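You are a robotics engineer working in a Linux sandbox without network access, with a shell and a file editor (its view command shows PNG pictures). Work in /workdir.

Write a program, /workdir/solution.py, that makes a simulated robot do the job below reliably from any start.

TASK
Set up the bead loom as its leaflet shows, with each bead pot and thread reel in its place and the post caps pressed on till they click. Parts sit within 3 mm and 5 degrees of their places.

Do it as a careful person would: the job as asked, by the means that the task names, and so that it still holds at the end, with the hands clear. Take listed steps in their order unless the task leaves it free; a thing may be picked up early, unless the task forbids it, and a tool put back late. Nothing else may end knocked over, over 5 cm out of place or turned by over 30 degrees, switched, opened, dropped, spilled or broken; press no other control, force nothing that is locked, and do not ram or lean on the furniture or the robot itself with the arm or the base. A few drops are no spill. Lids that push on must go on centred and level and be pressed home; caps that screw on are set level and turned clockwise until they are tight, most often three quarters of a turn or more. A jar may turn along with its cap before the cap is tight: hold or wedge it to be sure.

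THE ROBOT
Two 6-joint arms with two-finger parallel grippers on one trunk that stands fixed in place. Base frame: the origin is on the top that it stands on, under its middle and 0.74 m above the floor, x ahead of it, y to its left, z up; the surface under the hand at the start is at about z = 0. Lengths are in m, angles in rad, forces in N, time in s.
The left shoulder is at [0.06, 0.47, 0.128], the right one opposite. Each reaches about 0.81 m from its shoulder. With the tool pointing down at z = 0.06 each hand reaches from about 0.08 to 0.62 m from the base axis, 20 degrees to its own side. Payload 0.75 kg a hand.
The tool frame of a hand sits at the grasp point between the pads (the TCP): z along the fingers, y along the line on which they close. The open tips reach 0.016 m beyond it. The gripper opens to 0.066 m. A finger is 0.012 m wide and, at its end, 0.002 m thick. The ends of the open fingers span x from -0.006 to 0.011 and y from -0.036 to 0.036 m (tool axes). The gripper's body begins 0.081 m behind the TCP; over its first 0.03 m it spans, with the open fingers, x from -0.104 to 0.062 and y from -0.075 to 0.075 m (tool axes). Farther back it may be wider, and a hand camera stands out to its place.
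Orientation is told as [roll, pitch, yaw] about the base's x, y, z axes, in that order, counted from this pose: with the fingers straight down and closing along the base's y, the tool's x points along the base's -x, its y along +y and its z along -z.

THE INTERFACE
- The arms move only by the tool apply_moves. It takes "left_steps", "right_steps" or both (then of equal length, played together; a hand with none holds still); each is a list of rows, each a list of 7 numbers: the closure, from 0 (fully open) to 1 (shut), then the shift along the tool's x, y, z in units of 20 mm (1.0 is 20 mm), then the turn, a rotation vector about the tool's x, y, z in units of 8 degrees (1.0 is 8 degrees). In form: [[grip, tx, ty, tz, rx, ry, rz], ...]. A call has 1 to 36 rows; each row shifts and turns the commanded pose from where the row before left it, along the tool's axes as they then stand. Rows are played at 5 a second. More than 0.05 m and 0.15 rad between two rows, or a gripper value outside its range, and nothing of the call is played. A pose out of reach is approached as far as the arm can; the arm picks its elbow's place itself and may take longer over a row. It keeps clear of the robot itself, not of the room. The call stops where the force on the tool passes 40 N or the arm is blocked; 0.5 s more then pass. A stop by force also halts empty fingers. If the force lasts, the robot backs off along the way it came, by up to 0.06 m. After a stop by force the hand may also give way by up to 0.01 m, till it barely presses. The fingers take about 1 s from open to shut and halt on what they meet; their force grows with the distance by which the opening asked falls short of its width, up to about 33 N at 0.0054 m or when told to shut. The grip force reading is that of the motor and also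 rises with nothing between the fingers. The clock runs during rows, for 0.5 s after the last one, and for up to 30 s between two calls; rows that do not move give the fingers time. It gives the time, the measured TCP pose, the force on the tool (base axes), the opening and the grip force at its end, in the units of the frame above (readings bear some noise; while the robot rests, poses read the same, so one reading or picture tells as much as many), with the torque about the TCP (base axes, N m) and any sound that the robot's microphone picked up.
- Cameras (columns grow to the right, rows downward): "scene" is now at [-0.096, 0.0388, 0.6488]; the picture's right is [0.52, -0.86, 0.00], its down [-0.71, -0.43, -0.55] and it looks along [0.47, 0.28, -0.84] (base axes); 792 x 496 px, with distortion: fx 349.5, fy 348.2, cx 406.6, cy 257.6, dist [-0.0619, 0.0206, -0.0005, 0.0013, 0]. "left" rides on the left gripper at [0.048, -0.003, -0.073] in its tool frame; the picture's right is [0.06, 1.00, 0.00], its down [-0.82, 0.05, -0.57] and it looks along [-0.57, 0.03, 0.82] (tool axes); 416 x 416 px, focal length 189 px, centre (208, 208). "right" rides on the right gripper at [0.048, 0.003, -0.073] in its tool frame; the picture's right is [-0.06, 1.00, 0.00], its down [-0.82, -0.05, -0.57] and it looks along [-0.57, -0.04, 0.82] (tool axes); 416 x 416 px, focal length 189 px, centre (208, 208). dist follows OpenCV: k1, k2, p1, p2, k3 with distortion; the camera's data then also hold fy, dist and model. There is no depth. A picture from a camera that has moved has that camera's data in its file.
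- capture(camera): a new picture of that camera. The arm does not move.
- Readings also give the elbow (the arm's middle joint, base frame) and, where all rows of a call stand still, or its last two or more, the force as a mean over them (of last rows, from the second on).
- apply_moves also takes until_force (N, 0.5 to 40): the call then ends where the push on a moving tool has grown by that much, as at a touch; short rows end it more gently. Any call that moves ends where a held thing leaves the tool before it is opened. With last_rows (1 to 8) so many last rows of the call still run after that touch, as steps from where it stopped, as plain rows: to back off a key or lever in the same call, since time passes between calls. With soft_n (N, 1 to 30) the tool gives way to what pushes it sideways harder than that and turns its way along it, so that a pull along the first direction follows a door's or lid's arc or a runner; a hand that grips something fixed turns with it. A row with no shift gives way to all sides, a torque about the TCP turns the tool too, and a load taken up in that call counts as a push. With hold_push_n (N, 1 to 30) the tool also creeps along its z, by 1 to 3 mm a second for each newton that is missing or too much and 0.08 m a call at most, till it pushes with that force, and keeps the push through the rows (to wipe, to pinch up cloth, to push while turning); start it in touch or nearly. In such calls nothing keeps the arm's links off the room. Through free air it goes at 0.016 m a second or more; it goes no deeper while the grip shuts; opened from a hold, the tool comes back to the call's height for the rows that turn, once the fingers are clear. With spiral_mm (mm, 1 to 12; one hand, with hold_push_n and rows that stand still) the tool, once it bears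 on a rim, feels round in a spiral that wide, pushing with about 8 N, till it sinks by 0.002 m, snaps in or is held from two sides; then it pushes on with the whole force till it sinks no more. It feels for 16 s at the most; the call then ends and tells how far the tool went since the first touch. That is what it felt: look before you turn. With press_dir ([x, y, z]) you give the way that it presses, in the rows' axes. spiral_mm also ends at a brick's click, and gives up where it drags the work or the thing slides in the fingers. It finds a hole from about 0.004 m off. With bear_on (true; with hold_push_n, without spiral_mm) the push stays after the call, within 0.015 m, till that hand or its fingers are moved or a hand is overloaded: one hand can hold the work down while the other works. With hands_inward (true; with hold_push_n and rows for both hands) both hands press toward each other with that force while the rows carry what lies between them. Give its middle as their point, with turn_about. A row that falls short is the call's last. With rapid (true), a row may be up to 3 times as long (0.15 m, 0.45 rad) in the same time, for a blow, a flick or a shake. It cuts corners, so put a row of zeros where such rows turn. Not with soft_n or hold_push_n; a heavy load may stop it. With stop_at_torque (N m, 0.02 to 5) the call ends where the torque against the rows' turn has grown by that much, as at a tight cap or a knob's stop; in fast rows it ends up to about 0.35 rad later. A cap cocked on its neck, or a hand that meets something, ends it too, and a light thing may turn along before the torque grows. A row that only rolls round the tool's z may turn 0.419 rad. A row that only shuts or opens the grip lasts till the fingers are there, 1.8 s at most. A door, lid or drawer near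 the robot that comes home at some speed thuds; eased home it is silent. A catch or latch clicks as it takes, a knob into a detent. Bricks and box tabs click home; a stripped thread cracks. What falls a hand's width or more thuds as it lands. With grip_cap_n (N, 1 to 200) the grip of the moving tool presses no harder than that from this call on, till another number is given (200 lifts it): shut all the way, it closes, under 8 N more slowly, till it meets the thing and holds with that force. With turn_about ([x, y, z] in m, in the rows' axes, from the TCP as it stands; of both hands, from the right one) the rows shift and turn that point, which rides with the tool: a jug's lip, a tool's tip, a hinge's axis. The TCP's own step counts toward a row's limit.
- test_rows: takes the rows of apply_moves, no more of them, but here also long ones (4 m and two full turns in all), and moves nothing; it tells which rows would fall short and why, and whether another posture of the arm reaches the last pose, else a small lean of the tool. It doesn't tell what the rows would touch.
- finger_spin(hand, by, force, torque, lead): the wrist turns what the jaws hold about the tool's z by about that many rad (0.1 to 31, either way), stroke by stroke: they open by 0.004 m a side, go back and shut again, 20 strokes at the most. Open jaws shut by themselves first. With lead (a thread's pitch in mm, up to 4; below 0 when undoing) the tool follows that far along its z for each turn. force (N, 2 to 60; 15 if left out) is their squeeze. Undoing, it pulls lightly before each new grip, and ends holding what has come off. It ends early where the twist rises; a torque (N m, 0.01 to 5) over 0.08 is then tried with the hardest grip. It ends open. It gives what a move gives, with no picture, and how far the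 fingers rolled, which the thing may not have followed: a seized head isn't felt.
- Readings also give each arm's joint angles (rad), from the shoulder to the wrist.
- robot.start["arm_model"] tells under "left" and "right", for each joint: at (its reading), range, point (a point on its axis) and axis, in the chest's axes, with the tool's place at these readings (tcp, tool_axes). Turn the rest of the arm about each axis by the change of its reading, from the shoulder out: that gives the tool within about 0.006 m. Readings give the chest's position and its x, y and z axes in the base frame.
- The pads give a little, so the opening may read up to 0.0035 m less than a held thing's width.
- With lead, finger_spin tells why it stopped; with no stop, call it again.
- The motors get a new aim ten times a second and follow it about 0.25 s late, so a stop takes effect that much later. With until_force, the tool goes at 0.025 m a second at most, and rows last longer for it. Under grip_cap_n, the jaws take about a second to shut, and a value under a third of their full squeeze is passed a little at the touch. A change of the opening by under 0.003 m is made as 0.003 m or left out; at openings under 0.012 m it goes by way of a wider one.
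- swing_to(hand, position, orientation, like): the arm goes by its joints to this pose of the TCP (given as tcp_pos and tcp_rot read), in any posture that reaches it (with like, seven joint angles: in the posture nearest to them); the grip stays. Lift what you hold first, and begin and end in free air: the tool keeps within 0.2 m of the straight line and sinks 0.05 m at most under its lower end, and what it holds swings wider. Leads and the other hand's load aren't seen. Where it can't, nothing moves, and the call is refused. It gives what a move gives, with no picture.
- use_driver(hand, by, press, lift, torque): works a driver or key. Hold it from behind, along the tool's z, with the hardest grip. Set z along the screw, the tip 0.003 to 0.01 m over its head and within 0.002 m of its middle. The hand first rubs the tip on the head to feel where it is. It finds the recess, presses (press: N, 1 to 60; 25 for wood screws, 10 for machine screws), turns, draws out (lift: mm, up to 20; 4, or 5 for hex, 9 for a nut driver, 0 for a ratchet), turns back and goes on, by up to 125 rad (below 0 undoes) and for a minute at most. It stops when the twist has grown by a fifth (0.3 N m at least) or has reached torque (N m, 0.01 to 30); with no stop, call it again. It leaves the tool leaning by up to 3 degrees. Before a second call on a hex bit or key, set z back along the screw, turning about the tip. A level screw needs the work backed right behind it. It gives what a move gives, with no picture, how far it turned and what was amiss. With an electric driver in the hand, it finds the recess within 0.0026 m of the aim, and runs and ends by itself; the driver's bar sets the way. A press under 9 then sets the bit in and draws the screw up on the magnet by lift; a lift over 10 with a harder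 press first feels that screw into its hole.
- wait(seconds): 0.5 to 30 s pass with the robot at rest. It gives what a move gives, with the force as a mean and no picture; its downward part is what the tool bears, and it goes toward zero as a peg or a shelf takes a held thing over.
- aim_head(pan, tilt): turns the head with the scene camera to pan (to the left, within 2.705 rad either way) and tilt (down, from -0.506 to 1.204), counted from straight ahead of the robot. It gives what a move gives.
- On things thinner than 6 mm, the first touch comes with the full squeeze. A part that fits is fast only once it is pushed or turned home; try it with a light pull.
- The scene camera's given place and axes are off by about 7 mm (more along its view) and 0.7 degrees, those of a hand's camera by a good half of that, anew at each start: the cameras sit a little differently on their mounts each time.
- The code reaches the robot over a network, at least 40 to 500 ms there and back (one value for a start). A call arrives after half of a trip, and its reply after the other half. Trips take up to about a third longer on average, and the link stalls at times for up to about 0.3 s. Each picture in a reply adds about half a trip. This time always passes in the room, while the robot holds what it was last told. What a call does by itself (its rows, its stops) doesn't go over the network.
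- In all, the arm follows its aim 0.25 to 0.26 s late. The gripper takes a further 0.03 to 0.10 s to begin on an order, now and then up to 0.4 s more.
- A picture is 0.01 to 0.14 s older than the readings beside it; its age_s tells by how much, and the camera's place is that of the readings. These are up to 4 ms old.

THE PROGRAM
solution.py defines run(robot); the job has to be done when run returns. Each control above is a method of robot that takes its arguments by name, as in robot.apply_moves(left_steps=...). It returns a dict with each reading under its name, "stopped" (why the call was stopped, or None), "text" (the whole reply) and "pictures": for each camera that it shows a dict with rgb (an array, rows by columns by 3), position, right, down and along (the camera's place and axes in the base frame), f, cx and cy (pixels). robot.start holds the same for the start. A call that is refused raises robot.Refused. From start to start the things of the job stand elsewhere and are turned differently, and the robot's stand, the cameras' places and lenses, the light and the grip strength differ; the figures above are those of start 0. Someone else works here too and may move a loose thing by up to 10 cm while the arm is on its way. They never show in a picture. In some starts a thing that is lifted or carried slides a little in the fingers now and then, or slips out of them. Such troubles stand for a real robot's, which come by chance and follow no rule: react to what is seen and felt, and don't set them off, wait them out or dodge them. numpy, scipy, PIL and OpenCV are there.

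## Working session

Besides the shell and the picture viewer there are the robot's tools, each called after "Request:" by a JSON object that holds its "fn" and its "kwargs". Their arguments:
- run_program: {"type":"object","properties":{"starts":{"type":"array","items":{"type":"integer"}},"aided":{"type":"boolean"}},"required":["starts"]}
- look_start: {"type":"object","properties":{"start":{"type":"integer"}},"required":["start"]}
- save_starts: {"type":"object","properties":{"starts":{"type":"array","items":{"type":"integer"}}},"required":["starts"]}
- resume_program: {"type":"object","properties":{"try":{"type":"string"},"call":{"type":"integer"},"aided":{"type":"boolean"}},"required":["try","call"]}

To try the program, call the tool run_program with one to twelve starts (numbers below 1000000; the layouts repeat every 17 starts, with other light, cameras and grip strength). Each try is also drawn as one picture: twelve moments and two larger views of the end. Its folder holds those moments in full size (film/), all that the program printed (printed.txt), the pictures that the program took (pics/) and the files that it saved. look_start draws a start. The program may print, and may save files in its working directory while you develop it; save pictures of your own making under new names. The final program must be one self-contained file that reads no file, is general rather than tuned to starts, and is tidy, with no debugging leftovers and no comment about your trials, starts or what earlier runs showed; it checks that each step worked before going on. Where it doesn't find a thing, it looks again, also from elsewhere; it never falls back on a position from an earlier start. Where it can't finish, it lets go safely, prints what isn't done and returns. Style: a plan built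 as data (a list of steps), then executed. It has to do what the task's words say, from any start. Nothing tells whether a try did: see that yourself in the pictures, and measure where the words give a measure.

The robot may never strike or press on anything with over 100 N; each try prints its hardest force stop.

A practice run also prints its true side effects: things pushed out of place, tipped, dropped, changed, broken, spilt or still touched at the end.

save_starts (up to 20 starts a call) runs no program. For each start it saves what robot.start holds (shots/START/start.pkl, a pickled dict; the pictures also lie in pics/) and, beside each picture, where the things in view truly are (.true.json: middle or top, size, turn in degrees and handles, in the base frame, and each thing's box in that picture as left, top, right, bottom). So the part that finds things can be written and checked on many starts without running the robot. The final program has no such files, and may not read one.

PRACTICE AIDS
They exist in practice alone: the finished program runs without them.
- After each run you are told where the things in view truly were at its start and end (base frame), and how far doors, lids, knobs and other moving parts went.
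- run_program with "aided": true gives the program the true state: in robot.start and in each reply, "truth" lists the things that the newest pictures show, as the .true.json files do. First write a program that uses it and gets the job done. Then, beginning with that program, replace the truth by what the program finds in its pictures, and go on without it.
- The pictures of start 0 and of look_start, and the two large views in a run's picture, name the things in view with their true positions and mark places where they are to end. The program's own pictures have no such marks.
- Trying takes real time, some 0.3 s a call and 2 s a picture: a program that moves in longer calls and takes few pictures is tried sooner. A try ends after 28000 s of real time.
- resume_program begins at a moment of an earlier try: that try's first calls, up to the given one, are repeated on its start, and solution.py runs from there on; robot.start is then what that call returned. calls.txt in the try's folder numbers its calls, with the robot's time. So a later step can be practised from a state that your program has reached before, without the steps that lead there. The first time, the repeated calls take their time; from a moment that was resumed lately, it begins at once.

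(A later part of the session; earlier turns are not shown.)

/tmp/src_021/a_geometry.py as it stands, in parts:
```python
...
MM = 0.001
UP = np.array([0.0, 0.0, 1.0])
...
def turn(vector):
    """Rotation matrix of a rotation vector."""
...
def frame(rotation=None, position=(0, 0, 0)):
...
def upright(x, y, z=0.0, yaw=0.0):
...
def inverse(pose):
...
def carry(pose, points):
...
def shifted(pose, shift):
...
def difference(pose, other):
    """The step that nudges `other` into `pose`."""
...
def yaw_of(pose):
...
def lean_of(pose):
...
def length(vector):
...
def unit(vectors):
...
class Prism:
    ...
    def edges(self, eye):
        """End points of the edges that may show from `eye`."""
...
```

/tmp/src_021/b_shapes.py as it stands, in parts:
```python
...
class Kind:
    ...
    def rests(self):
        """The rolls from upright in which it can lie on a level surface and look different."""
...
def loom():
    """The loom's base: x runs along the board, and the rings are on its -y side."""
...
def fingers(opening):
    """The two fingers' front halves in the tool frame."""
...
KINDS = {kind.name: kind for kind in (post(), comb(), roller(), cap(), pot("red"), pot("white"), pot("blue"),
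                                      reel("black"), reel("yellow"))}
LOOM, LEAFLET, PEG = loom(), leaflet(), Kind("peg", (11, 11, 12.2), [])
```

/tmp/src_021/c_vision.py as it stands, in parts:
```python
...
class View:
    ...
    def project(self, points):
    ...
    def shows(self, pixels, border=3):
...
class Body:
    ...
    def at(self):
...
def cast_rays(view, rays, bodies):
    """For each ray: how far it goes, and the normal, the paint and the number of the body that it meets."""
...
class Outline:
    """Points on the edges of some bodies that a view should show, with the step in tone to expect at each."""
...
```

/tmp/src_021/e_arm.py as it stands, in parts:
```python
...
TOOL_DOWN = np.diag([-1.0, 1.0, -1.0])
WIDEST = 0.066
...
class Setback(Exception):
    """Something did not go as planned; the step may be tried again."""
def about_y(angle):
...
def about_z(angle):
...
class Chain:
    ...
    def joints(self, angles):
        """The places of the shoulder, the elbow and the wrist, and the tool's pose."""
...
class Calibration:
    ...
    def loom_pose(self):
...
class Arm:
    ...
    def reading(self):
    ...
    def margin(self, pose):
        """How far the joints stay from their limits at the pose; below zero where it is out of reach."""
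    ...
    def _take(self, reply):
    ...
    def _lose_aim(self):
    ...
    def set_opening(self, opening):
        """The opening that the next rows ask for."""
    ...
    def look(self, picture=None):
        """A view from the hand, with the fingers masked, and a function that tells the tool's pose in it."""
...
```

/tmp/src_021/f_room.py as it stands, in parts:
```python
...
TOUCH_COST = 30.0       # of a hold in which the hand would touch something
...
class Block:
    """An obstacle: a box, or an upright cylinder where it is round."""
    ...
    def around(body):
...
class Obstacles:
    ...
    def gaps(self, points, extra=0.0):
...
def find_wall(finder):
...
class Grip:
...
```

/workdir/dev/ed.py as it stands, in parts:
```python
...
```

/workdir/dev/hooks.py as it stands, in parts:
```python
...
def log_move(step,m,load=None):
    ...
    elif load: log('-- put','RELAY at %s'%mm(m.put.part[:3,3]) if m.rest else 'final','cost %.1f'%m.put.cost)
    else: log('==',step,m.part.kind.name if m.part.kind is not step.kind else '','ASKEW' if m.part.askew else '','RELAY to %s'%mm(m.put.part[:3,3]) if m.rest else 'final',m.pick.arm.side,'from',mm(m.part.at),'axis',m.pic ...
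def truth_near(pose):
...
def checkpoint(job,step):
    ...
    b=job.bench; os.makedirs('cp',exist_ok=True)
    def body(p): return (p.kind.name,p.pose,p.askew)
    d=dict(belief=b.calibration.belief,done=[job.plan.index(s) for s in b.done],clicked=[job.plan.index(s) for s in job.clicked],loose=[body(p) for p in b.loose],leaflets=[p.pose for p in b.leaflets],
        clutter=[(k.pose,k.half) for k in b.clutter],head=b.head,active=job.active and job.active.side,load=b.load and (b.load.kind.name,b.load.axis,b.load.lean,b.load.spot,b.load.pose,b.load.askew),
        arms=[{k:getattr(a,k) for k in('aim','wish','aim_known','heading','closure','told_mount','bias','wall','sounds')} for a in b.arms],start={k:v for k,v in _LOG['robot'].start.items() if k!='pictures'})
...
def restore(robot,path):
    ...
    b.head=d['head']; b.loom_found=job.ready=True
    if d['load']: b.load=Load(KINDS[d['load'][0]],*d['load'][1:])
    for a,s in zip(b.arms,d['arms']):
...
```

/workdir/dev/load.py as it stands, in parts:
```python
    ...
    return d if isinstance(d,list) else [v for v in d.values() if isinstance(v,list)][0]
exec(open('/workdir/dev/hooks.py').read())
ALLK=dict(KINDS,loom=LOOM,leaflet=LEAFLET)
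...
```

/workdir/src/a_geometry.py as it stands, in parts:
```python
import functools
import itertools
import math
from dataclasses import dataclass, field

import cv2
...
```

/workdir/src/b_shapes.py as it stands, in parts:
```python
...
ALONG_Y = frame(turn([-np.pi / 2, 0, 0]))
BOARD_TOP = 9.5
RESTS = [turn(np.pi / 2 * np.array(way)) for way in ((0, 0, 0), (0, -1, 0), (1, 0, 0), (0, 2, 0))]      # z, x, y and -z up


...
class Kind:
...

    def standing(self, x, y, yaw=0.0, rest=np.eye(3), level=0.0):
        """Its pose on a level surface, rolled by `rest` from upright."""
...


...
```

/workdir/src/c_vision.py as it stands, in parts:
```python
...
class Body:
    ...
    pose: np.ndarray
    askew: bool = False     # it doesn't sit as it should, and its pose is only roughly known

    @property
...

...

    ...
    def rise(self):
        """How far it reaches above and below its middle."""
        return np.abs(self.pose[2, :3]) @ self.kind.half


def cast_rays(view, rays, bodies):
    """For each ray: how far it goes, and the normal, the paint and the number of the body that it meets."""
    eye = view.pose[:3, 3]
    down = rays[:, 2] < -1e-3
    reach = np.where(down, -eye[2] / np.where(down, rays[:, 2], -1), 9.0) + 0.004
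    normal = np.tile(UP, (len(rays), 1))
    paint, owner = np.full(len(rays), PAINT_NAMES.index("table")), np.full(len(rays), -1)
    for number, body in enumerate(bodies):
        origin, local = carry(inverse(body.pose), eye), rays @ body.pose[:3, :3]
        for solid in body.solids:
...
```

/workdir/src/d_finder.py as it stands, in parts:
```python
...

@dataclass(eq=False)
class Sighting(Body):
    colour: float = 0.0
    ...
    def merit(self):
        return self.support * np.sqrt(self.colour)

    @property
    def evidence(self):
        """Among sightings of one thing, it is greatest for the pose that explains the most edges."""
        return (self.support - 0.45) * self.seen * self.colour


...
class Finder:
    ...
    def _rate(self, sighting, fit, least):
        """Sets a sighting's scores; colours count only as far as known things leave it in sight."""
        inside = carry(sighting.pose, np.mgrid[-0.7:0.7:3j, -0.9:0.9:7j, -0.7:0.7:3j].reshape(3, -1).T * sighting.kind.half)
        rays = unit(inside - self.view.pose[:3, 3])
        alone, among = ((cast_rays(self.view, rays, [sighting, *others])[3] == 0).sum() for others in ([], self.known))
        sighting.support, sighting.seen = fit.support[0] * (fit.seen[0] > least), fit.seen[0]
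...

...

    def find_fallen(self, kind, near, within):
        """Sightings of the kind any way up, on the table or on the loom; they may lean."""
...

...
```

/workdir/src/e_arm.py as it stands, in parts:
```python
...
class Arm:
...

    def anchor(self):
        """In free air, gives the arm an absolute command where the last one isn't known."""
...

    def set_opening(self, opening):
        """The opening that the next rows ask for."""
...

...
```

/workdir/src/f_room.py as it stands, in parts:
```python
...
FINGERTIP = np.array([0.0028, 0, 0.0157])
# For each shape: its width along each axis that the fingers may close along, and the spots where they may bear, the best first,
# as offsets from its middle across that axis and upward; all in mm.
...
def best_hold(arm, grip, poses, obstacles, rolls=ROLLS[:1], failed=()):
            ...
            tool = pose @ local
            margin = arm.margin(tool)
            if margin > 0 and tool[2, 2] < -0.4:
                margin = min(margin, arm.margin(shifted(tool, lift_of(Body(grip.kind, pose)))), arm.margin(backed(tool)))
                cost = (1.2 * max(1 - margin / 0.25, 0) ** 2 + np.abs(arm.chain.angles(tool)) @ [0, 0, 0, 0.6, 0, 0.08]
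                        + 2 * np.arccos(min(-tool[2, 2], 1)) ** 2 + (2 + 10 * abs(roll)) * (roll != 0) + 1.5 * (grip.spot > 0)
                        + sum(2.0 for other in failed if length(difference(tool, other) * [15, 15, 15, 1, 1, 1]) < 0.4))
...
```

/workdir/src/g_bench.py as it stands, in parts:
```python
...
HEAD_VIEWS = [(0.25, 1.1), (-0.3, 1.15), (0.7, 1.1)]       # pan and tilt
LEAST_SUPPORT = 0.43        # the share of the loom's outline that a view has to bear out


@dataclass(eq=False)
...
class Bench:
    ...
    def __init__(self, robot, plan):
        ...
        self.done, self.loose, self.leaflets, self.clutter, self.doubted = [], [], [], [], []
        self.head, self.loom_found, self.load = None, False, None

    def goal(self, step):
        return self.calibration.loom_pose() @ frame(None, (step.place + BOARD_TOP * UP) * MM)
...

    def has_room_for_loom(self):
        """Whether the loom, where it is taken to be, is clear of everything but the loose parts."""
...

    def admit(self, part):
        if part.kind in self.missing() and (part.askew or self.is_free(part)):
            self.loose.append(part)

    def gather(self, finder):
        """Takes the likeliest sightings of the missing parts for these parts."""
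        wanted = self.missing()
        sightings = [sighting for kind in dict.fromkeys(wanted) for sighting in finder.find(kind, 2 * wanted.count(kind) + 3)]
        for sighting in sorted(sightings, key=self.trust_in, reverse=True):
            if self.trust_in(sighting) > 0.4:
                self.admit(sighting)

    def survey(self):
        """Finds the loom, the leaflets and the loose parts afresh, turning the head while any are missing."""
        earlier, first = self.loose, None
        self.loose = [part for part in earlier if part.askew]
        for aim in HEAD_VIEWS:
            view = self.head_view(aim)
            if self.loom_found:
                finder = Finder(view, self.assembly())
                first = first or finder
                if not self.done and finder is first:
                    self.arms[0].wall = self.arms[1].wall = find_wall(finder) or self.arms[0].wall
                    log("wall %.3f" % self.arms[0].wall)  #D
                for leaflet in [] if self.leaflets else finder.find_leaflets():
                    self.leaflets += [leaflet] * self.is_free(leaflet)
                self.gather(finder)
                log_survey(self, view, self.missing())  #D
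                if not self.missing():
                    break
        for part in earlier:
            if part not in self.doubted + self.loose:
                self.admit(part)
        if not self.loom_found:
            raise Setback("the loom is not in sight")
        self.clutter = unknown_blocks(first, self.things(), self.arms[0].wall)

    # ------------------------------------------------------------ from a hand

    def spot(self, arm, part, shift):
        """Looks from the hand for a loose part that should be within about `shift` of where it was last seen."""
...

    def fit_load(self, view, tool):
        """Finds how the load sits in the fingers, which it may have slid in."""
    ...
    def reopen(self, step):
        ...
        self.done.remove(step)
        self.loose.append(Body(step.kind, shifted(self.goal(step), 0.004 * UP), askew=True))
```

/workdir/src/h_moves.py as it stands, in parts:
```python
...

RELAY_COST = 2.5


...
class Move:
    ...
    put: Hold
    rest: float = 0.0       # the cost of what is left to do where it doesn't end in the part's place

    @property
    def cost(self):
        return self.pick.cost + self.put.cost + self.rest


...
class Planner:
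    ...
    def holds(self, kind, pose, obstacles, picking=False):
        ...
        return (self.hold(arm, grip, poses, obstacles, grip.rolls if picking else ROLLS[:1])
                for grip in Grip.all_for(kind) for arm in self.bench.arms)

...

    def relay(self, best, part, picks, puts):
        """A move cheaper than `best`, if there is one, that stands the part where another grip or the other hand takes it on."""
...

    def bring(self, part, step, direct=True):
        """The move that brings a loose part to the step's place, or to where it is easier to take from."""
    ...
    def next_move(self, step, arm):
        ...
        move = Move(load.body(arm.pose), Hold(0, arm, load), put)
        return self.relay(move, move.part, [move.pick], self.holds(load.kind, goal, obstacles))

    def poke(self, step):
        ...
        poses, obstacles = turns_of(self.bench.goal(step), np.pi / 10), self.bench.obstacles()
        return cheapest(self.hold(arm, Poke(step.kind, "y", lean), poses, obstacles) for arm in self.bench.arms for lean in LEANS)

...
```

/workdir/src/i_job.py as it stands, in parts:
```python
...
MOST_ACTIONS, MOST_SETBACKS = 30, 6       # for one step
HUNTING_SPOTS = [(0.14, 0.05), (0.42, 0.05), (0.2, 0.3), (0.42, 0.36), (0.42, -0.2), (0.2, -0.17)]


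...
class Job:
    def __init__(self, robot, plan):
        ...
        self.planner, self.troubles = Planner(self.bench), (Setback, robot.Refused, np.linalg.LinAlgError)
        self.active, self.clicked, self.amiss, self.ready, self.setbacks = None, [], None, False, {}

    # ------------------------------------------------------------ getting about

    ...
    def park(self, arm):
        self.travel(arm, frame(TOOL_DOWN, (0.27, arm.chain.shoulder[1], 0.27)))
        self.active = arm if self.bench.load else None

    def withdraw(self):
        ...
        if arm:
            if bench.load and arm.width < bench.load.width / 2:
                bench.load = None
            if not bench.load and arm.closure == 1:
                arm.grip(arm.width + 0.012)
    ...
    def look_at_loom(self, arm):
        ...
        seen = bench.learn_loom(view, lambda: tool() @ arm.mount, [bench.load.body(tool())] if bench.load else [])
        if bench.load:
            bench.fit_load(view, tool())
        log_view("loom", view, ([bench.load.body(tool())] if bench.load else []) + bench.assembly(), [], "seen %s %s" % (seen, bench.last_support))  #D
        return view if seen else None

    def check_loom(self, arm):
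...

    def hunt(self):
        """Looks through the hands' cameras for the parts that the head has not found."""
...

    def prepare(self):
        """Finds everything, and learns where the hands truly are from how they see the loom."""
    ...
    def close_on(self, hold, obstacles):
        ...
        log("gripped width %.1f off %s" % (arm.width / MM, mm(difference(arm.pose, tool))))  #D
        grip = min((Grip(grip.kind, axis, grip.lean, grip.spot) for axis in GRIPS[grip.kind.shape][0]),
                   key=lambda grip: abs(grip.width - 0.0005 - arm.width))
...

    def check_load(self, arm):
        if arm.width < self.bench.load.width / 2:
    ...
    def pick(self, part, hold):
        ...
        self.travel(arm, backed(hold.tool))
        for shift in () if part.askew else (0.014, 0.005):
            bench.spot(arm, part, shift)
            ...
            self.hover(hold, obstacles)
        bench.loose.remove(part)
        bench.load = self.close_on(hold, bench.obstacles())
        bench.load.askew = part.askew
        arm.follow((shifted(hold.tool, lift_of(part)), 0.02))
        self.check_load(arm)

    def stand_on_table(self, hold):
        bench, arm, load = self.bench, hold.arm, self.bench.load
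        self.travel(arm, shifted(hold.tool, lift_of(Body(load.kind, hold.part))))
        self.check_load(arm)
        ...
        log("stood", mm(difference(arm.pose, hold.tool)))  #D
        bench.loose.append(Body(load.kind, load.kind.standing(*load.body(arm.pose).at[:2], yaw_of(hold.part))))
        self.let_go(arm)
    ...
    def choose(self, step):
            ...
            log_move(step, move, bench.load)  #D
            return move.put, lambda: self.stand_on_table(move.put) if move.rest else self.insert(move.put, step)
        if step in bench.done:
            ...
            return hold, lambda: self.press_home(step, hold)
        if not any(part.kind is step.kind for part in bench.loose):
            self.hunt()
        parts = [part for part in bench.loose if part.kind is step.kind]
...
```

View /workdir/tmp/a.png

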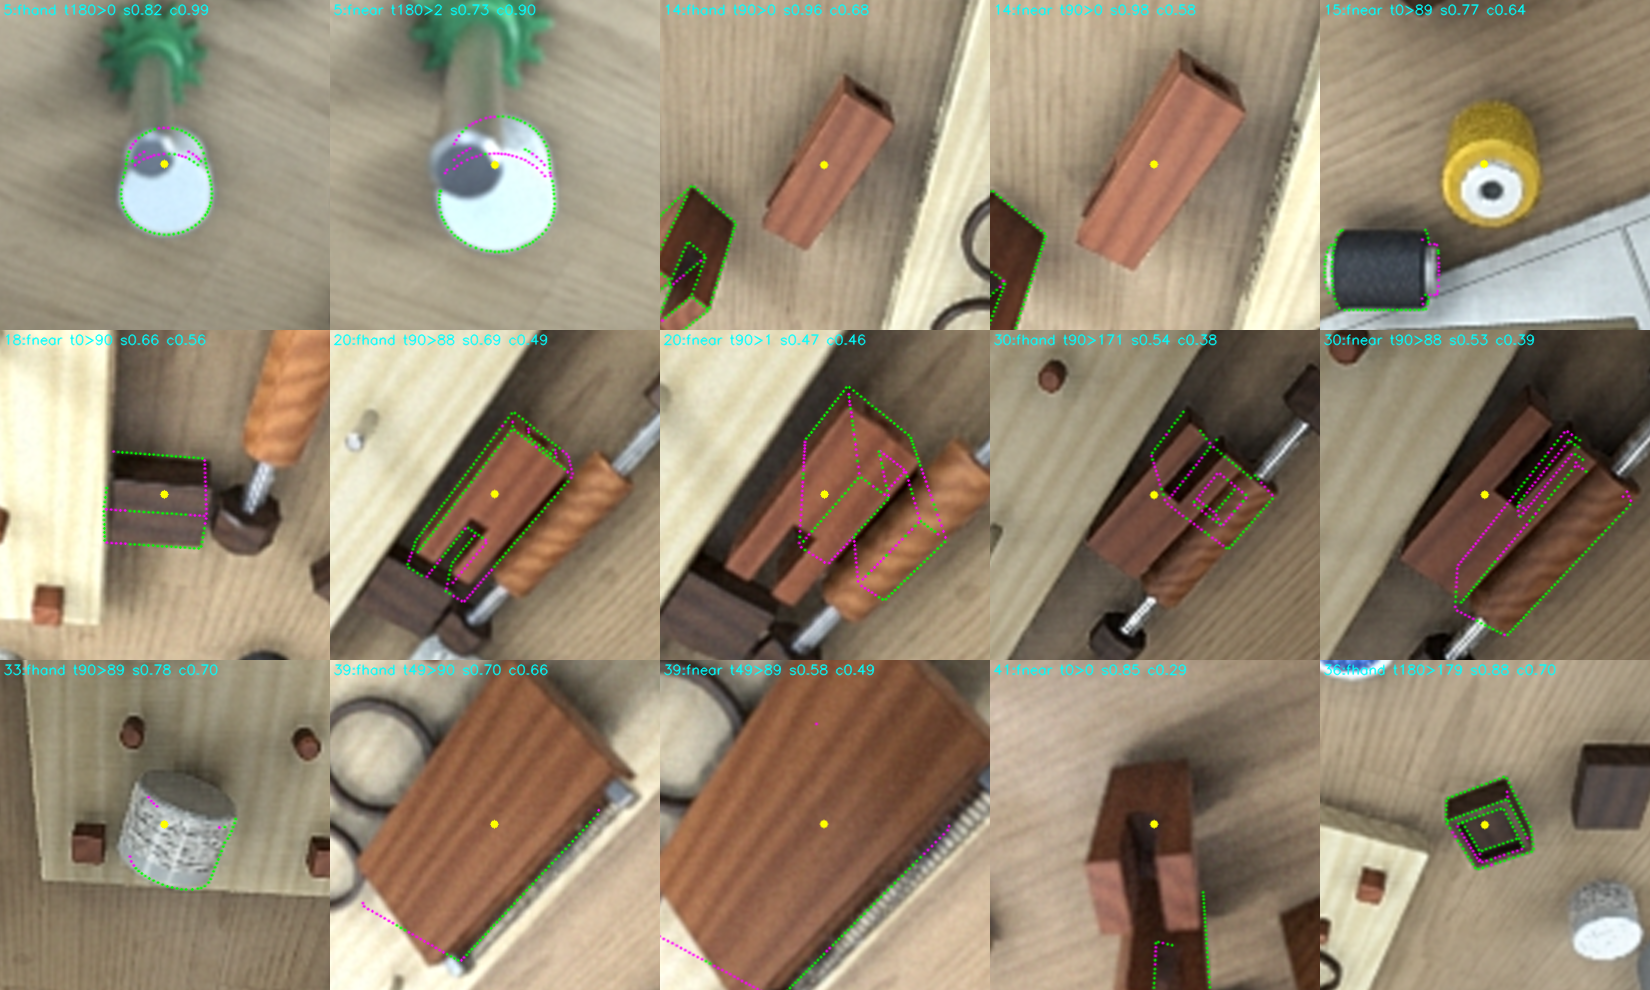

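```bash
cd /workdir && python3 - <<'E'
import sys; sys.path.insert(0,'dev')
from ed import *
# ---- shapes
sub(B,'''    def standing(self, x, y, yaw=0.0, rest=np.eye(3), level=0.0):''','''    def turns_from(self, up):
        """The quarter turns in the hand that it takes to stand it upright from where its axis `up` points upward."""
        if up[2] > 0.5 or self.shape == "roller":
            return 0
        return 1 if up[2] > -0.5 and np.abs(np.cross(up, UP)) @ self.size < WIDEST_PART else 2

    def standing(self, x, y, yaw=0.0, rest=np.eye(3), level=0.0):''')
sub(B,'''BOARD_TOP = 9.5
''','''BOARD_TOP = 9.5
WIDEST_PART = 62        # mm that the fingers can take
''')
# ---- bodies
sub(C,'''    askew: bool = False     # it doesn't sit as it should, and its pose is only roughly known
''','''    guessed: bool = False   # its pose is only roughly known
''')
sub(C,'''        return np.abs(self.pose[2, :3]) @ self.kind.half

''','''        return np.abs(self.pose[2, :3]) @ self.kind.half

    @property
    def askew(self):
        """Whether it does anything but stand upright on the table."""
        return lean_of(self.pose) > 0.1 or self.at[2] - self.rise > 0.01

    def filling(self, share):
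        """Points spread through a share of its box."""
        return carry(self.pose, np.mgrid[-1:1:3j, -1:1:7j, -1:1:3j].reshape(3, -1).T * share * self.kind.half)

''')
# ---- finder
sub(D,'''        """Among sightings of one thing, it is greatest for the pose that explains the most edges."""
        return (self.support - 0.45) * self.seen * self.colour
''','''        """Among sightings of one thing, it is greatest for the plainest pose that explains the most edges."""
        odd = (np.abs(self.pose[2, :3]).max() < 0.999) + (self.at[2] - self.rise > 0.008) + (self.pose[2, 2] < 0.7) / 2
        return (self.support - 0.45) * self.seen * self.colour * 0.85 ** odd
''')
sub(D,'''        inside = carry(sighting.pose, np.mgrid[-0.7:0.7:3j, -0.9:0.9:7j, -0.7:0.7:3j].reshape(3, -1).T * sighting.kind.half)
        rays = unit(inside - self.view.pose[:3, 3])
''','''        rays = unit(sighting.filling(0.8) - self.view.pose[:3, 3])
''')
sub(D,'''    def find_fallen(self, kind, near, within):''','''    def find_fallen(self, kind, near=None, within=0.0):''')
sub(D,'''        return self.support * np.sqrt(self.colour)
''','''        return self.support * np.sqrt(self.colour)

    @property
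    def passable(self):
        """Whether it will do where the thing was expected; glare may have washed its colours out."""
        return self.support > 0.45 and self.support * self.colour ** 0.3 > 0.36
''')
# ---- arm
between(E,'''    def anchor(self):''','''    def set_opening''','''    def swing(self, reading):
        """Gives the arm an absolute command, which it goes to by its joints."""
        angles = Rotation.from_matrix(reading[:3, :3] @ TOOL_DOWN).as_euler("xyz")
        with contextlib.suppress(self.robot.Refused):
            reply = self.robot.swing_to(hand=self.side, position=reading[:3, 3].tolist(), orientation=angles.tolist(),
                                        like=list(self.reply[self.side + "_joint angles"]))
            self.aim, self.wish, self.aim_known = reading, reading, True
            self._take(reply)

    def anchor(self):
        """In free air, makes the command known again."""
        self.bias = np.zeros(6)
        if not self.aim_known:
            self._lose_aim()
            self.swing(self.reading)

''')
sub(A,'import functools\n','import contextlib\nimport functools\n')
sub(A,'from dataclasses import dataclass, field\n','from dataclasses import dataclass\n')
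# ---- grips
between(F,'''# For each shape: its width along''','''@dataclass
class Hold:''','''# For each upright shape, the best first: the axis that the fingers close along, the width there, and the spot where they bear,
# as offsets from its middle across that axis and upward; all in mm.
GRIPS = {
    "pot": [("y", 36, 0, 4), ("y", 36, 0, 7)],
    "reel": [("y", 29, 0, 2)],
    "comb": [("x", 21.5, across, 7) for across in (0, -36, 36)],
    "post": [(*side, across, 5) for across in (0, -7, 7) for side in (("y", 21.5), ("x", 25.6))],
    "roller": [("x", 20, 0, -0.8), ("x", 20, 0, 3), ("x", 6.8, -46, 1), ("x", 6.8, 46, 1)],
    "cap": [("y", 29.5, 0, 2.5), ("x", 33.5, 0, 2.5)],
    "peg": [("y", 11, 0, 3.5), ("x", 11, 0, 3.5)],
}
CLOSING = {"y": np.eye(3), "x": about_z(np.pi / 2)}
AXES = np.vstack([np.eye(3), -np.eye(3)])
LEANS = np.radians([0, 12, -12, 24, -24, 36, -36, 48, -48])
TURNING_LEANS = np.radians([0, 24, -24, 42, -42, 48, -48])
ROLLS = (0.0, 0.22, -0.22, 0.44, -0.44, 0.66, -0.66)


@dataclass
class Grip:
    kind: Kind
    axes: np.ndarray    # in the part's frame: across the grip, along its closing line, and upward
    width: float
    place: np.ndarray   # where the fingers bear, in these axes
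    lean: float         # about the closing line
    cost: float

    @staticmethod
    def all_for(kind, pose):
        """The grips on a part that lies as at the pose."""
        up, table = AXES[(AXES @ pose[2, :3]).argmax()], GRIPS[kind.shape]
        if not kind.turns_from(up):
            return [Grip(kind, CLOSING[axis], width * MM, np.array([across, 0, height]) * MM, lean, 1.5 * ((across, height) != table[0][2:]))
                    for axis, width, across, height in table for lean in LEANS]
        lines = [line for line in AXES if not line @ up and np.abs(line) @ kind.size < WIDEST_PART and not (kind.round and line[2])]
        return [Grip(kind, np.c_[np.cross(line, up), line, up], 2 * np.abs(line) @ kind.half, np.array([np.sign(lean), 0, 1]) * 0.0025, lean, 0)
                for line in lines for lean in TURNING_LEANS]

    @property
    def rise(self):
        return np.abs(self.axes[:, 2]) @ self.kind.half

    @property
    def depth(self):
        """How far the part reaches in between the fingers."""
        return self.rise - self.place[2] + (FINGERTIP - GRIP_POINT)[2]

    @property
    def rolls(self):
        """The hand may take a part rolled towards one finger if the part is tall enough to swing into line."""
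        return ROLLS if self.rise > 0.025 else ROLLS[:1]

    def span(self, roll=0.0):
        """The opening that the part takes up."""
        return self.width * np.cos(roll) + self.depth * np.sin(abs(roll))

    def tool(self, roll=0.0):
        """The tool's pose in the part's frame."""
        rotation, pivot = about_y(self.lean) @ TOOL_DOWN, self.rise - self.depth / 2
        straight = frame(rotation, self.place - pivot * UP - rotation @ GRIP_POINT)
        return frame(self.axes) @ frame(turn([roll, 0, 0]), pivot * UP) @ straight

    def suits(self, rest):
        """Whether the hand comes from above with the part rolled by `rest` from upright, which must not be a step back."""
        turns, way = self.kind.turns_from, self.tool()[:3, 2]
        return turns(rest[2]) <= turns(self.axes[:, 2]) and min(pose[2, :3] @ way for pose in like_poses(self.kind, frame(rest))) < -0.55


@dataclass
class Load(Grip):
    """The grip on a part that is in the hand, with the part's pose in the tool frame as it was last seen."""
    pose: np.ndarray
    askew: bool = False

    def tool(self, roll=0.0):
        return inverse(self.pose)

    def body(self, tool):
        return Body(self.kind, tool @ self.pose)


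class Poke(Grip):
    """The shut fingers with their lowest point on the middle of the part's top."""

    def __init__(self, kind, lean):
        super().__init__(kind, np.eye(3), 0.0, kind.half * UP, lean, 0.0)

    def tool(self, roll=0.0):
        rotation = about_y(self.lean) @ TOOL_DOWN
        return frame(rotation, self.place - rotation @ (FINGERTIP - [0.0045 * np.sign(self.lean), 0, 0]))


''')
sub(F,'''            margin = arm.margin(tool)
            if margin > 0 and tool[2, 2] < -0.4:
''','''            margin = arm.margin(tool) if tool[2, 2] < -0.4 else 0
            if margin > 0:
''')
sub(F,"+ 1.5 * (grip.spot > 0)","+ grip.cost")
# ---- planner
sub(H,'''RELAY_COST = 2.5
''','''RELAY_COST, TURN_COST = 2.5, 14.0
''')
sub(H,'''    rest: float = 0.0       # the cost of what is left to do where it doesn't end in the part's place

    @property
    def cost(self):
        return self.pick.cost + self.put.cost + self.rest
''','''    stop: np.ndarray = None     # the pose on the table in which it ends, if not in the part's place
    onward: float = 0.0         # the cost of what is then left to do

    @property
    def cost(self):
        return self.pick.cost + self.put.cost + self.onward
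''')
sub(H,"Grip.all_for(kind) for","Grip.all_for(kind, pose) for")
between(H,'''    def relay(self''','''    def bring(self''','''    def onward(self, pose, kind, puts, obstacles):
        """The cost of taking a part on from a pose on the table: to one of the puts, or by a quarter turn towards upright."""
        poses, turns = like_poses(kind, pose), kind.turns_from(pose[2, :3])
        if not turns:
            return min((put.cost + self.hold(put.arm, put.grip, poses, obstacles).cost for put in puts), default=np.inf)
        better = [rest for rest in kind.rests if kind.turns_from(rest[2]) < turns]
        grips = [grip for grip in Grip.all_for(kind, pose) if any(map(grip.suits, better))]
        return min(self.hold(arm, grip, [pose], obstacles).cost for grip in grips for arm in self.bench.arms)

    def relay(self, best, part, picks, puts, worst=np.inf):
        """A move cheaper than `best`, if there is one, that stands the part where another grip or the other hand takes it on."""
        bench, kind = self.bench, part.kind
        picks, puts = (sorted((hold for hold in holds if hold.arm), key=lambda hold: hold.cost) for holds in (picks, puts))
        now, later, spots = bench.obstacles(part), bench.obstacles(part, ahead=bench.plan), self.free_spots(part)
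        for rest in sorted(kind.rests[:3], key=lambda rest: kind.turns_from(rest[2])):
            turns, suited = kind.turns_from(rest[2]), [pick for pick in picks if pick.grip.suits(rest)]
            choices = list(itertools.product(spots, np.arange(12 if turns else 1 if kind.round else 6) * np.pi / 6)) if suited else []
            for count, ((x, y), yaw) in enumerate(choices):
                pose, toll = kind.standing(x, y, yaw, rest), RELAY_COST + TURN_COST * turns
                if best.cost < toll + suited[0].cost + (puts[0].cost if puts else worst) + 1 + 4 * (1 + turns) * count / len(choices):
                    break
                onward = toll + min(self.onward(pose, kind, puts[:5], later), worst)
                if onward + suited[0].cost < best.cost and bench.is_free(Body(kind, pose), part, 0.016):
                    for pick in itertools.takewhile(lambda pick: onward + pick.cost < best.cost, suited):
                        best = cheapest([best, Move(part, pick, self.hold(pick.arm, pick.grip, like_poses(kind, pose), now), pose, onward)])
        return best

''')
sub(H,"[move.pick], self.holds(load.kind, goal, obstacles))","[move.pick], self.holds(load.kind, goal, obstacles), worst=4 * TOUCH_COST)")
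sub(H,'''Poke(step.kind, "y", lean)''','''Poke(step.kind, lean)''')
# ---- bench
sub(G,'''LEAST_SUPPORT = 0.43        # the share of the loom's outline that a view has to bear out
''','''LEAST_SUPPORT = 0.43        # the share of the loom's outline that a view has to bear out
CELLS = np.mgrid[0:0.6:0.02, -0.4:0.62:0.02, 0.025:0.03].reshape(3, -1).T       # places where a lost part may be
''')
sub(G,'''        self.head, self.loom_found, self.load = None, False, None
''','''        self.head, self.loom_found, self.load = None, False, None
        self.upset, self.chances = {}, np.ones(len(CELLS))      # where parts may have fallen, by kind; how well each cell may hide one
''')
sub(G,'''    def has_room_for_loom(self):''','''    def can_lie(self, body):
        """Whether the body would rest on the table or on something, without reaching into anything."""
        obstacles = Obstacles([block for thing in self.things() for block in Block.around(thing)])
        borne = body.at[2] - body.rise < 0.01 or obstacles.gaps(body.filling(1)).min() < 0.007
        return borne and obstacles.gaps(body.filling(0.6)).min() > -0.002

    def has_room_for_loom(self):''')
between(G,'''    def admit(self, part):''','''    # ------------------------------------------------------------ from a hand''','''    def admit(self, part):
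        if part.kind in self.missing() and (part.askew or self.is_free(part)):
            self.loose.append(part)

    def gather(self, finder, earlier=()):
        """Takes the likeliest sightings of the missing parts for these parts, but for any that may have fallen where they lie."""
        wanted = self.missing()
        sightings = [sighting for kind in dict.fromkeys(wanted) for sighting in finder.find(kind, 2 * wanted.count(kind) + 3)]
        for sighting in sorted(sightings, key=self.trust_in, reverse=True):
            stood = any(part.kind is sighting.kind and not part.askew and length(part.at - sighting.at) < 0.02 for part in earlier)
            if self.trust_in(sighting) > 0.4 and (stood or sighting.kind not in self.upset):
                self.admit(sighting)

    def in_sight(self, view):
        """Which of the cells a view shows."""
        offsets = CELLS - view.pose[:3, 3]
        shown = view.shows(view.project(CELLS), 20) & (offsets @ view.pose[:3, 2] > 0.05)
        shown[shown] = cast_rays(view, unit(offsets[shown]), self.things())[0] > np.linalg.norm(offsets[shown], axis=1) - 0.01
        return shown

    def survey(self):
        """Finds the loom, the leaflets and the loose parts afresh, turning the head while any are missing."""
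        earlier, first = self.loose, None
        self.loose, self.chances = [part for part in earlier if part.askew], np.ones(len(CELLS))
        for aim in HEAD_VIEWS:
            view = self.head_view(aim)
            if self.loom_found:
                finder = Finder(view, self.assembly() + [part for part in self.loose if part.askew])
                first = first or finder
                if not self.done and finder is first:
                    self.arms[0].wall = self.arms[1].wall = find_wall(finder) or self.arms[0].wall
                    log("wall %.3f" % self.arms[0].wall)  #D
                for leaflet in [] if self.leaflets else finder.find_leaflets():
                    self.leaflets += [leaflet] * self.is_free(leaflet)
                self.gather(finder, earlier)
                bare = finder.likeness("table", view.project(CELLS[:, None] - np.outer([0.005, 0.012, 0.02], UP))).min(1) > 0.5
                self.chances[bare & self.in_sight(view)] *= 0.3
                log_survey(self, view, self.missing())  #D
                if not self.missing():
                    break
        for part in earlier:
            if part not in self.doubted + self.loose:
                self.admit(part)
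        if not self.loom_found:
            raise Setback("the loom is not in sight")
        self.clutter = unknown_blocks(first, self.things(), self.arms[0].wall)

''')
between(G,'''    def spot(self, arm, part, shift):''','''    def fit_load(self''','''    def finder_for(self, arm, *without):
        """Looks from the hand, and brings the loom's pose up to date if enough of it is in the view."""
        (view, tool), loom = arm.look(), self.assembly()[0]
        if Outline(view, [loom], self.things()[1:]).strength.sum() > 120 and not self.learn_loom(view, lambda: tool() @ arm.mount):
            log_view("loom", view, self.assembly(), self.loose, "not seen while spotting")  #D
            if length(loom.at - view.pose[:3, 3]) < 0.36:
                raise Setback("the loom is not where it was")
        return Finder(view, [thing for thing in self.things(*without) if thing.kind is not LEAFLET])

    def spot(self, arm, part, shift):
        """Looks from the hand for a loose part that should be within about `shift` of where it was last seen."""
        kind, finder, stands = part.kind, self.finder_for(arm, part), abs(part.pose[2, 2]) > 0.9
        swing = 0 if kind.round and stands else min(1.5 * shift / length(kind.half), 0.8)
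        guesses = [spun(part.pose, angle) for angle in ((0, np.pi / 2) if stands and kind.shape in ("post", "cap") else (0,))]
        found = [finder.settle(finder.confirm(kind, pose, shift, swing)) for pose in guesses]
        if max(sighting.merit for sighting in found) < 0.5 and not part.askew:
            found += [finder.settle(other) for other in finder.find(kind, 4, near=part.at, within=0.13) if self.is_free(other, part)]
        best = max(found, key=lambda sighting: (sighting.passable, overlap(sighting, part), sighting.merit))
        log_view("spot", finder.view, [best], finder.known, "merit %.2f support %.2f moved %s" % (best.merit, best.support, mm(difference(best.pose, part.pose))))  #D
        if not best.passable:
            self.doubted.append(part)
            if part.askew:
                self.loose.remove(part)
                self.upset[kind] = part.at
            raise Setback(f"the {kind.name} is not where it was")
        part.pose = best.pose

    def fallen(self, finder, kind, near=None):
        """The likeliest sighting, any way up, of a part that may have fallen; None where there is none."""
        found = [sighting for sighting in finder.find_fallen(kind, near, 0.05) if self.trust_in(sighting) > 0.36 and self.can_lie(sighting)]
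        best = max(found, key=lambda sighting: sighting.evidence, default=None)
        if best: log_view("fallen", finder.view, [best], finder.known, "merit %.2f support %.2f evidence %.0f tilt %.0f at %s" % (best.merit, best.support, best.evidence, np.degrees(lean_of(best.pose)), mm(best.at)))  #D
        return best if best and best.evidence > 5 else None

''')
sub(G,"0.004 * UP), askew=True))","0.004 * UP), guessed=True))")
# ---- job
sub(I,'''HUNTING_SPOTS = [(0.14, 0.05), (0.42, 0.05), (0.2, 0.3), (0.42, 0.36), (0.42, -0.2), (0.2, -0.17)]
''','''LOOKS_A_HUNT = 8
''')
sub(I,'''        self.active, self.clicked, self.amiss, self.ready, self.setbacks = None, [], None, False, {}
''','''        self.active, self.clicked, self.amiss, self.ready, self.setbacks = None, [], None, False, {}
        self.random = np.random.default_rng(0)
''')
sub(I,'''        self.travel(arm, frame(TOOL_DOWN, (0.27, arm.chain.shoulder[1], 0.27)))
''','''        berth = frame(TOOL_DOWN, (0.27, arm.chain.shoulder[1], 0.27))
        if arm.chain.angles(arm.reading)[2] < 0.3:      # rows can't bend an elbow that is stretched out
            arm.swing(berth)
        self.travel(arm, berth)
''')
sub(I,'''            if bench.load and arm.width < bench.load.width / 2:
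                bench.load = None
''','''            if bench.load:
                arm.grip(0)
                if arm.width < bench.load.width / 2:
                    bench.upset[bench.load.kind], bench.load = arm.pose[:3, 3], None
''')
between(I,'''    def hunt(self):''','''    def prepare(self):''','''    def lookouts(self):
        """Pairs of an arm and a pose, each of which shows the most of where a lost part may still be."""
        bench, obstacles, options = self.bench, self.bench.obstacles(), []
        spots = np.mgrid[0.05:0.5:0.1, -0.3:0.55:0.1, 0:1].reshape(3, -1).T + self.random.uniform(0, 0.1, 3) * [1, 1, 0]
        for arm in bench.arms:
            view = arm.look()[0]
            for pose in (pose for spot in spots for pose in viewpoints(arm, [spot], [0.18], obstacles, 2)):
                view.pose = pose @ arm.mount
                options.append((arm, pose, bench.in_sight(view) * (np.linalg.norm(CELLS - view.pose[:3, 3], axis=1) < 0.36)))
        chances = bench.chances * (0.05 + sum(np.exp(-np.linalg.norm((CELLS - place)[:, :2], axis=1) / 0.07) for place in bench.upset.values()))
        while options:
            arm, pose, shown = max(options, key=lambda option: chances @ option[2] * (1 + 0.3 * (option[0] is self.active)))
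            chances[shown] *= 0.2
            yield arm, pose

    def examine(self, lead):
        """Looks from close by at what may be a fallen part, and notes how it lies."""
        bench = self.bench
        for arm, pose in self.views_of(lead.at, [0.13, 0.15], 1):
            self.travel(arm, pose)
            part = bench.fallen(bench.finder_for(arm), lead.kind, lead.at)
            if part:
                bench.loose.append(part)
                bench.clutter = [block for block in bench.clutter if length((block.pose[:3, 3] - part.at)[:2]) > length(part.kind.half) + 0.02]
                return
        bench.doubted.append(lead)

    def hunt(self):
        """Looks through the hands' cameras for the parts that the head has not found."""
        bench = self.bench
        for arm, pose in itertools.islice(self.lookouts(), LOOKS_A_HUNT) if bench.missing() else ():
            arm.set_opening(WIDEST)
            self.travel(arm, pose)
            finder = bench.finder_for(arm)
            bench.gather(finder)
            log_survey(bench, finder.view, bench.missing())  #D
            for lead in filter(None, [bench.fallen(finder, kind) for kind in bench.upset if kind in bench.missing()]):
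                self.examine(lead)
            if not bench.missing():
                break
        bench.upset = {kind: bench.upset.get(kind, bench.calibration.loom_pose()[:3, 3]) for kind in bench.missing() if self.ready}

''')
between(I,'''        grip = min((Grip(grip.kind, axis''','''    def check_load''','''        twins = [other for other in Grip.all_for(grip.kind, hold.part) if other.lean == grip.lean and (other.place == grip.place).all()]
        grip = min([grip, *twins], key=lambda grip: abs(grip.width - 0.0005 - arm.width))
        if not -0.0038 < arm.width - grip.width < 0.003:
            raise Setback(f"the fingers have not closed on the {grip.kind.name} as they should")
        return Load(**vars(grip), pose=shifted(inverse(grip.tool()), slip * [1, 0, 1]))

''')
sub(I,"for shift in () if part.askew else (0.014, 0.005):","for shift in () if part.guessed else (0.014, 0.005):")
sub(I,'''        bench.loose.remove(part)
        bench.load = self.close_on(hold, bench.obstacles())
        bench.load.askew = part.askew
''','''        bench.load = self.close_on(hold, bench.obstacles(part))
        bench.load.askew = part.askew
        bench.loose.remove(part)
''')
sub(I,'''    def stand_on_table(self, hold):
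        bench, arm, load = self.bench, hold.arm, self.bench.load
''','''    def stand_on_table(self, move):
        bench, hold, arm, load = self.bench, move.put, move.put.arm, self.bench.load
''')
sub(I,"Body(load.kind, load.kind.standing(*load.body(arm.pose).at[:2], yaw_of(hold.part))))","Body(load.kind, shifted(move.stop, (load.body(arm.pose).at - move.stop[:3, 3]) * [1, 1, 0])))")
sub(I,"self.stand_on_table(move.put) if move.rest else self.insert(move.put, step)","self.stand_on_table(move) if move.onward else self.insert(move.put, step)")
sub(I,'''        if not any(part.kind is step.kind for part in bench.loose):
            self.hunt()''','''        if bench.upset or not any(part.kind is step.kind for part in bench.loose):
            self.hunt()''')
s=open('dev/hooks.py').read()
s=s.replace("m.rest","m.onward").replace("'axis',m.pick.grip.axis,'spot %d'%m.pick.grip.spot,","'width %.0f'%(1000*m.pick.grip.width),'place',mm(m.pick.grip.place),'tilt %.0f>%.0f'%(np.degrees(lean_of(m.pick.part)),np.degrees(lean_of(m.put.part))),")
s=s.replace("(p.kind.name,p.pose,p.askew)","(p.kind.name,p.pose,p.guessed)").replace("load=b.load and (b.load.kind.name,b.load.axis,b.load.lean,b.load.spot,b.load.pose,b.load.askew),","load=b.load and dict(vars(b.load),kind=b.load.kind.name),")
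s=s.replace("b.load=Load(KINDS[d['load'][0]],*d['load'][1:])","b.load=Load(**dict(d['load'],kind=KINDS[d['load']['kind']]))")
open('dev/hooks.py','w').write(s)
E
grep -n "field\b" src/*.py | head; cat dev/t11.py
```

```text
exec(open('/workdir/dev/load.py').read())
class Fake:
    Refused=KeyError
    def __init__(s,n): s.start=start_of(n)
    def aim_head(s,**k): pass
    def capture(s,camera): return s.start
def bench_of(n):
    job=Job(Fake(n),PLAN); b=job.bench; b.survey()
    for t in truth_of(n):
        o=truth_body(t)
        if o.kind is not LOOM and not any(length(o.at-p.at)<0.02 for p in b.loose) and o.kind in b.missing(): b.loose.append(o)
    return job
def why(h,b,part):
    if not h.arm: return ''
    bl=fixed_blocks(b.arms); nm=['back','wall','pole0','pole','standL','standL2','standR','standR2']+['clutter']*len(b.clutter); bl+=b.clutter
    for t in b.things(part):
        k=Block.around(t); bl+=k; nm+=[t.kind.name]*len(k)
    p,e=hand_points(round((h.grip.span(h.roll)+0.012)/MM)); p=carry(h.tool,p)
    return str([(n,round(g*1000)) for n,k in zip(nm,bl) for g in [Obstacles([k]).gaps(p,e).min()] if g<0.002][:4])
if __name__=='__main__':
  for n in map(int,sys.argv[1:]):
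    t=time.process_time(); job=bench_of(n); b=job.bench; P=job.planner; out=['missing %s'%[k.name for k in b.missing()]] if b.missing() else []
    for step in PLAN:
        for k in range(5):
            parts=[p for p in b.loose if p.kind is step.kind]
            if not parts: break
            m=P.first_move(step,parts)
            if isinstance(m,Drag):
                l=b.calibration['loom']; new=m.loom_after(l.copy(),1)
                out.append('%s%s DRAG %.1f at %s by %s -> %s'%(step.kind.shape,step.place[:2],m.pick.cost,mm(m.pick.part[:3,3]),mm(m.pull),np.round((new-l)*[1000,1000,57.3]))); l[:]=new; continue
            if not np.isfinite(m.cost): out.append('%s%s NO WAY from %s'%(step.kind.shape,step.place[:2],mm(m.part.at))); break
            if m.pick.cost>5 or m.put.cost>5 or m.pick.roll or m.part.kind is not step.kind: out.append('%s%s(%d,%d)%s %s l%.0f r%.2f s%d %.0f/%.0f/%.0f%s%s'%('ASIDE ' if m.part.kind is not step.kind else '',m.part.kind.shape,*(m.part.at[:2]*1000),' RELAY' if m.rest else '',m.pick.arm.side[0],np.degrees(m.pick.grip.lean),m.pick.roll,m.pick.grip.spot,m.pick.cost,m.put.cost,m.rest,why(m.pick,b,m.part) if m.pick.cost>30 else '',why(m.put,b,m.part) if m.put.cost>30 else ''))
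            elif m.rest: out.append('R')
            if m.rest: m.part.pose=m.put.part
            else: b.loose.remove(m.part); break
        b.done.append(step)
        if step.clicks:
            h=P.poke(step); out+=['p%.0f'%np.degrees(h.grip.lean) if h.arm else 'NOPOKE']*(not h.arm or int(h.grip.lean!=0))
    print(n,'wall %.3f cpu %.0f'%(b.arms[0].wall,time.process_time()-t),'; '.join(out),flush=True)
```

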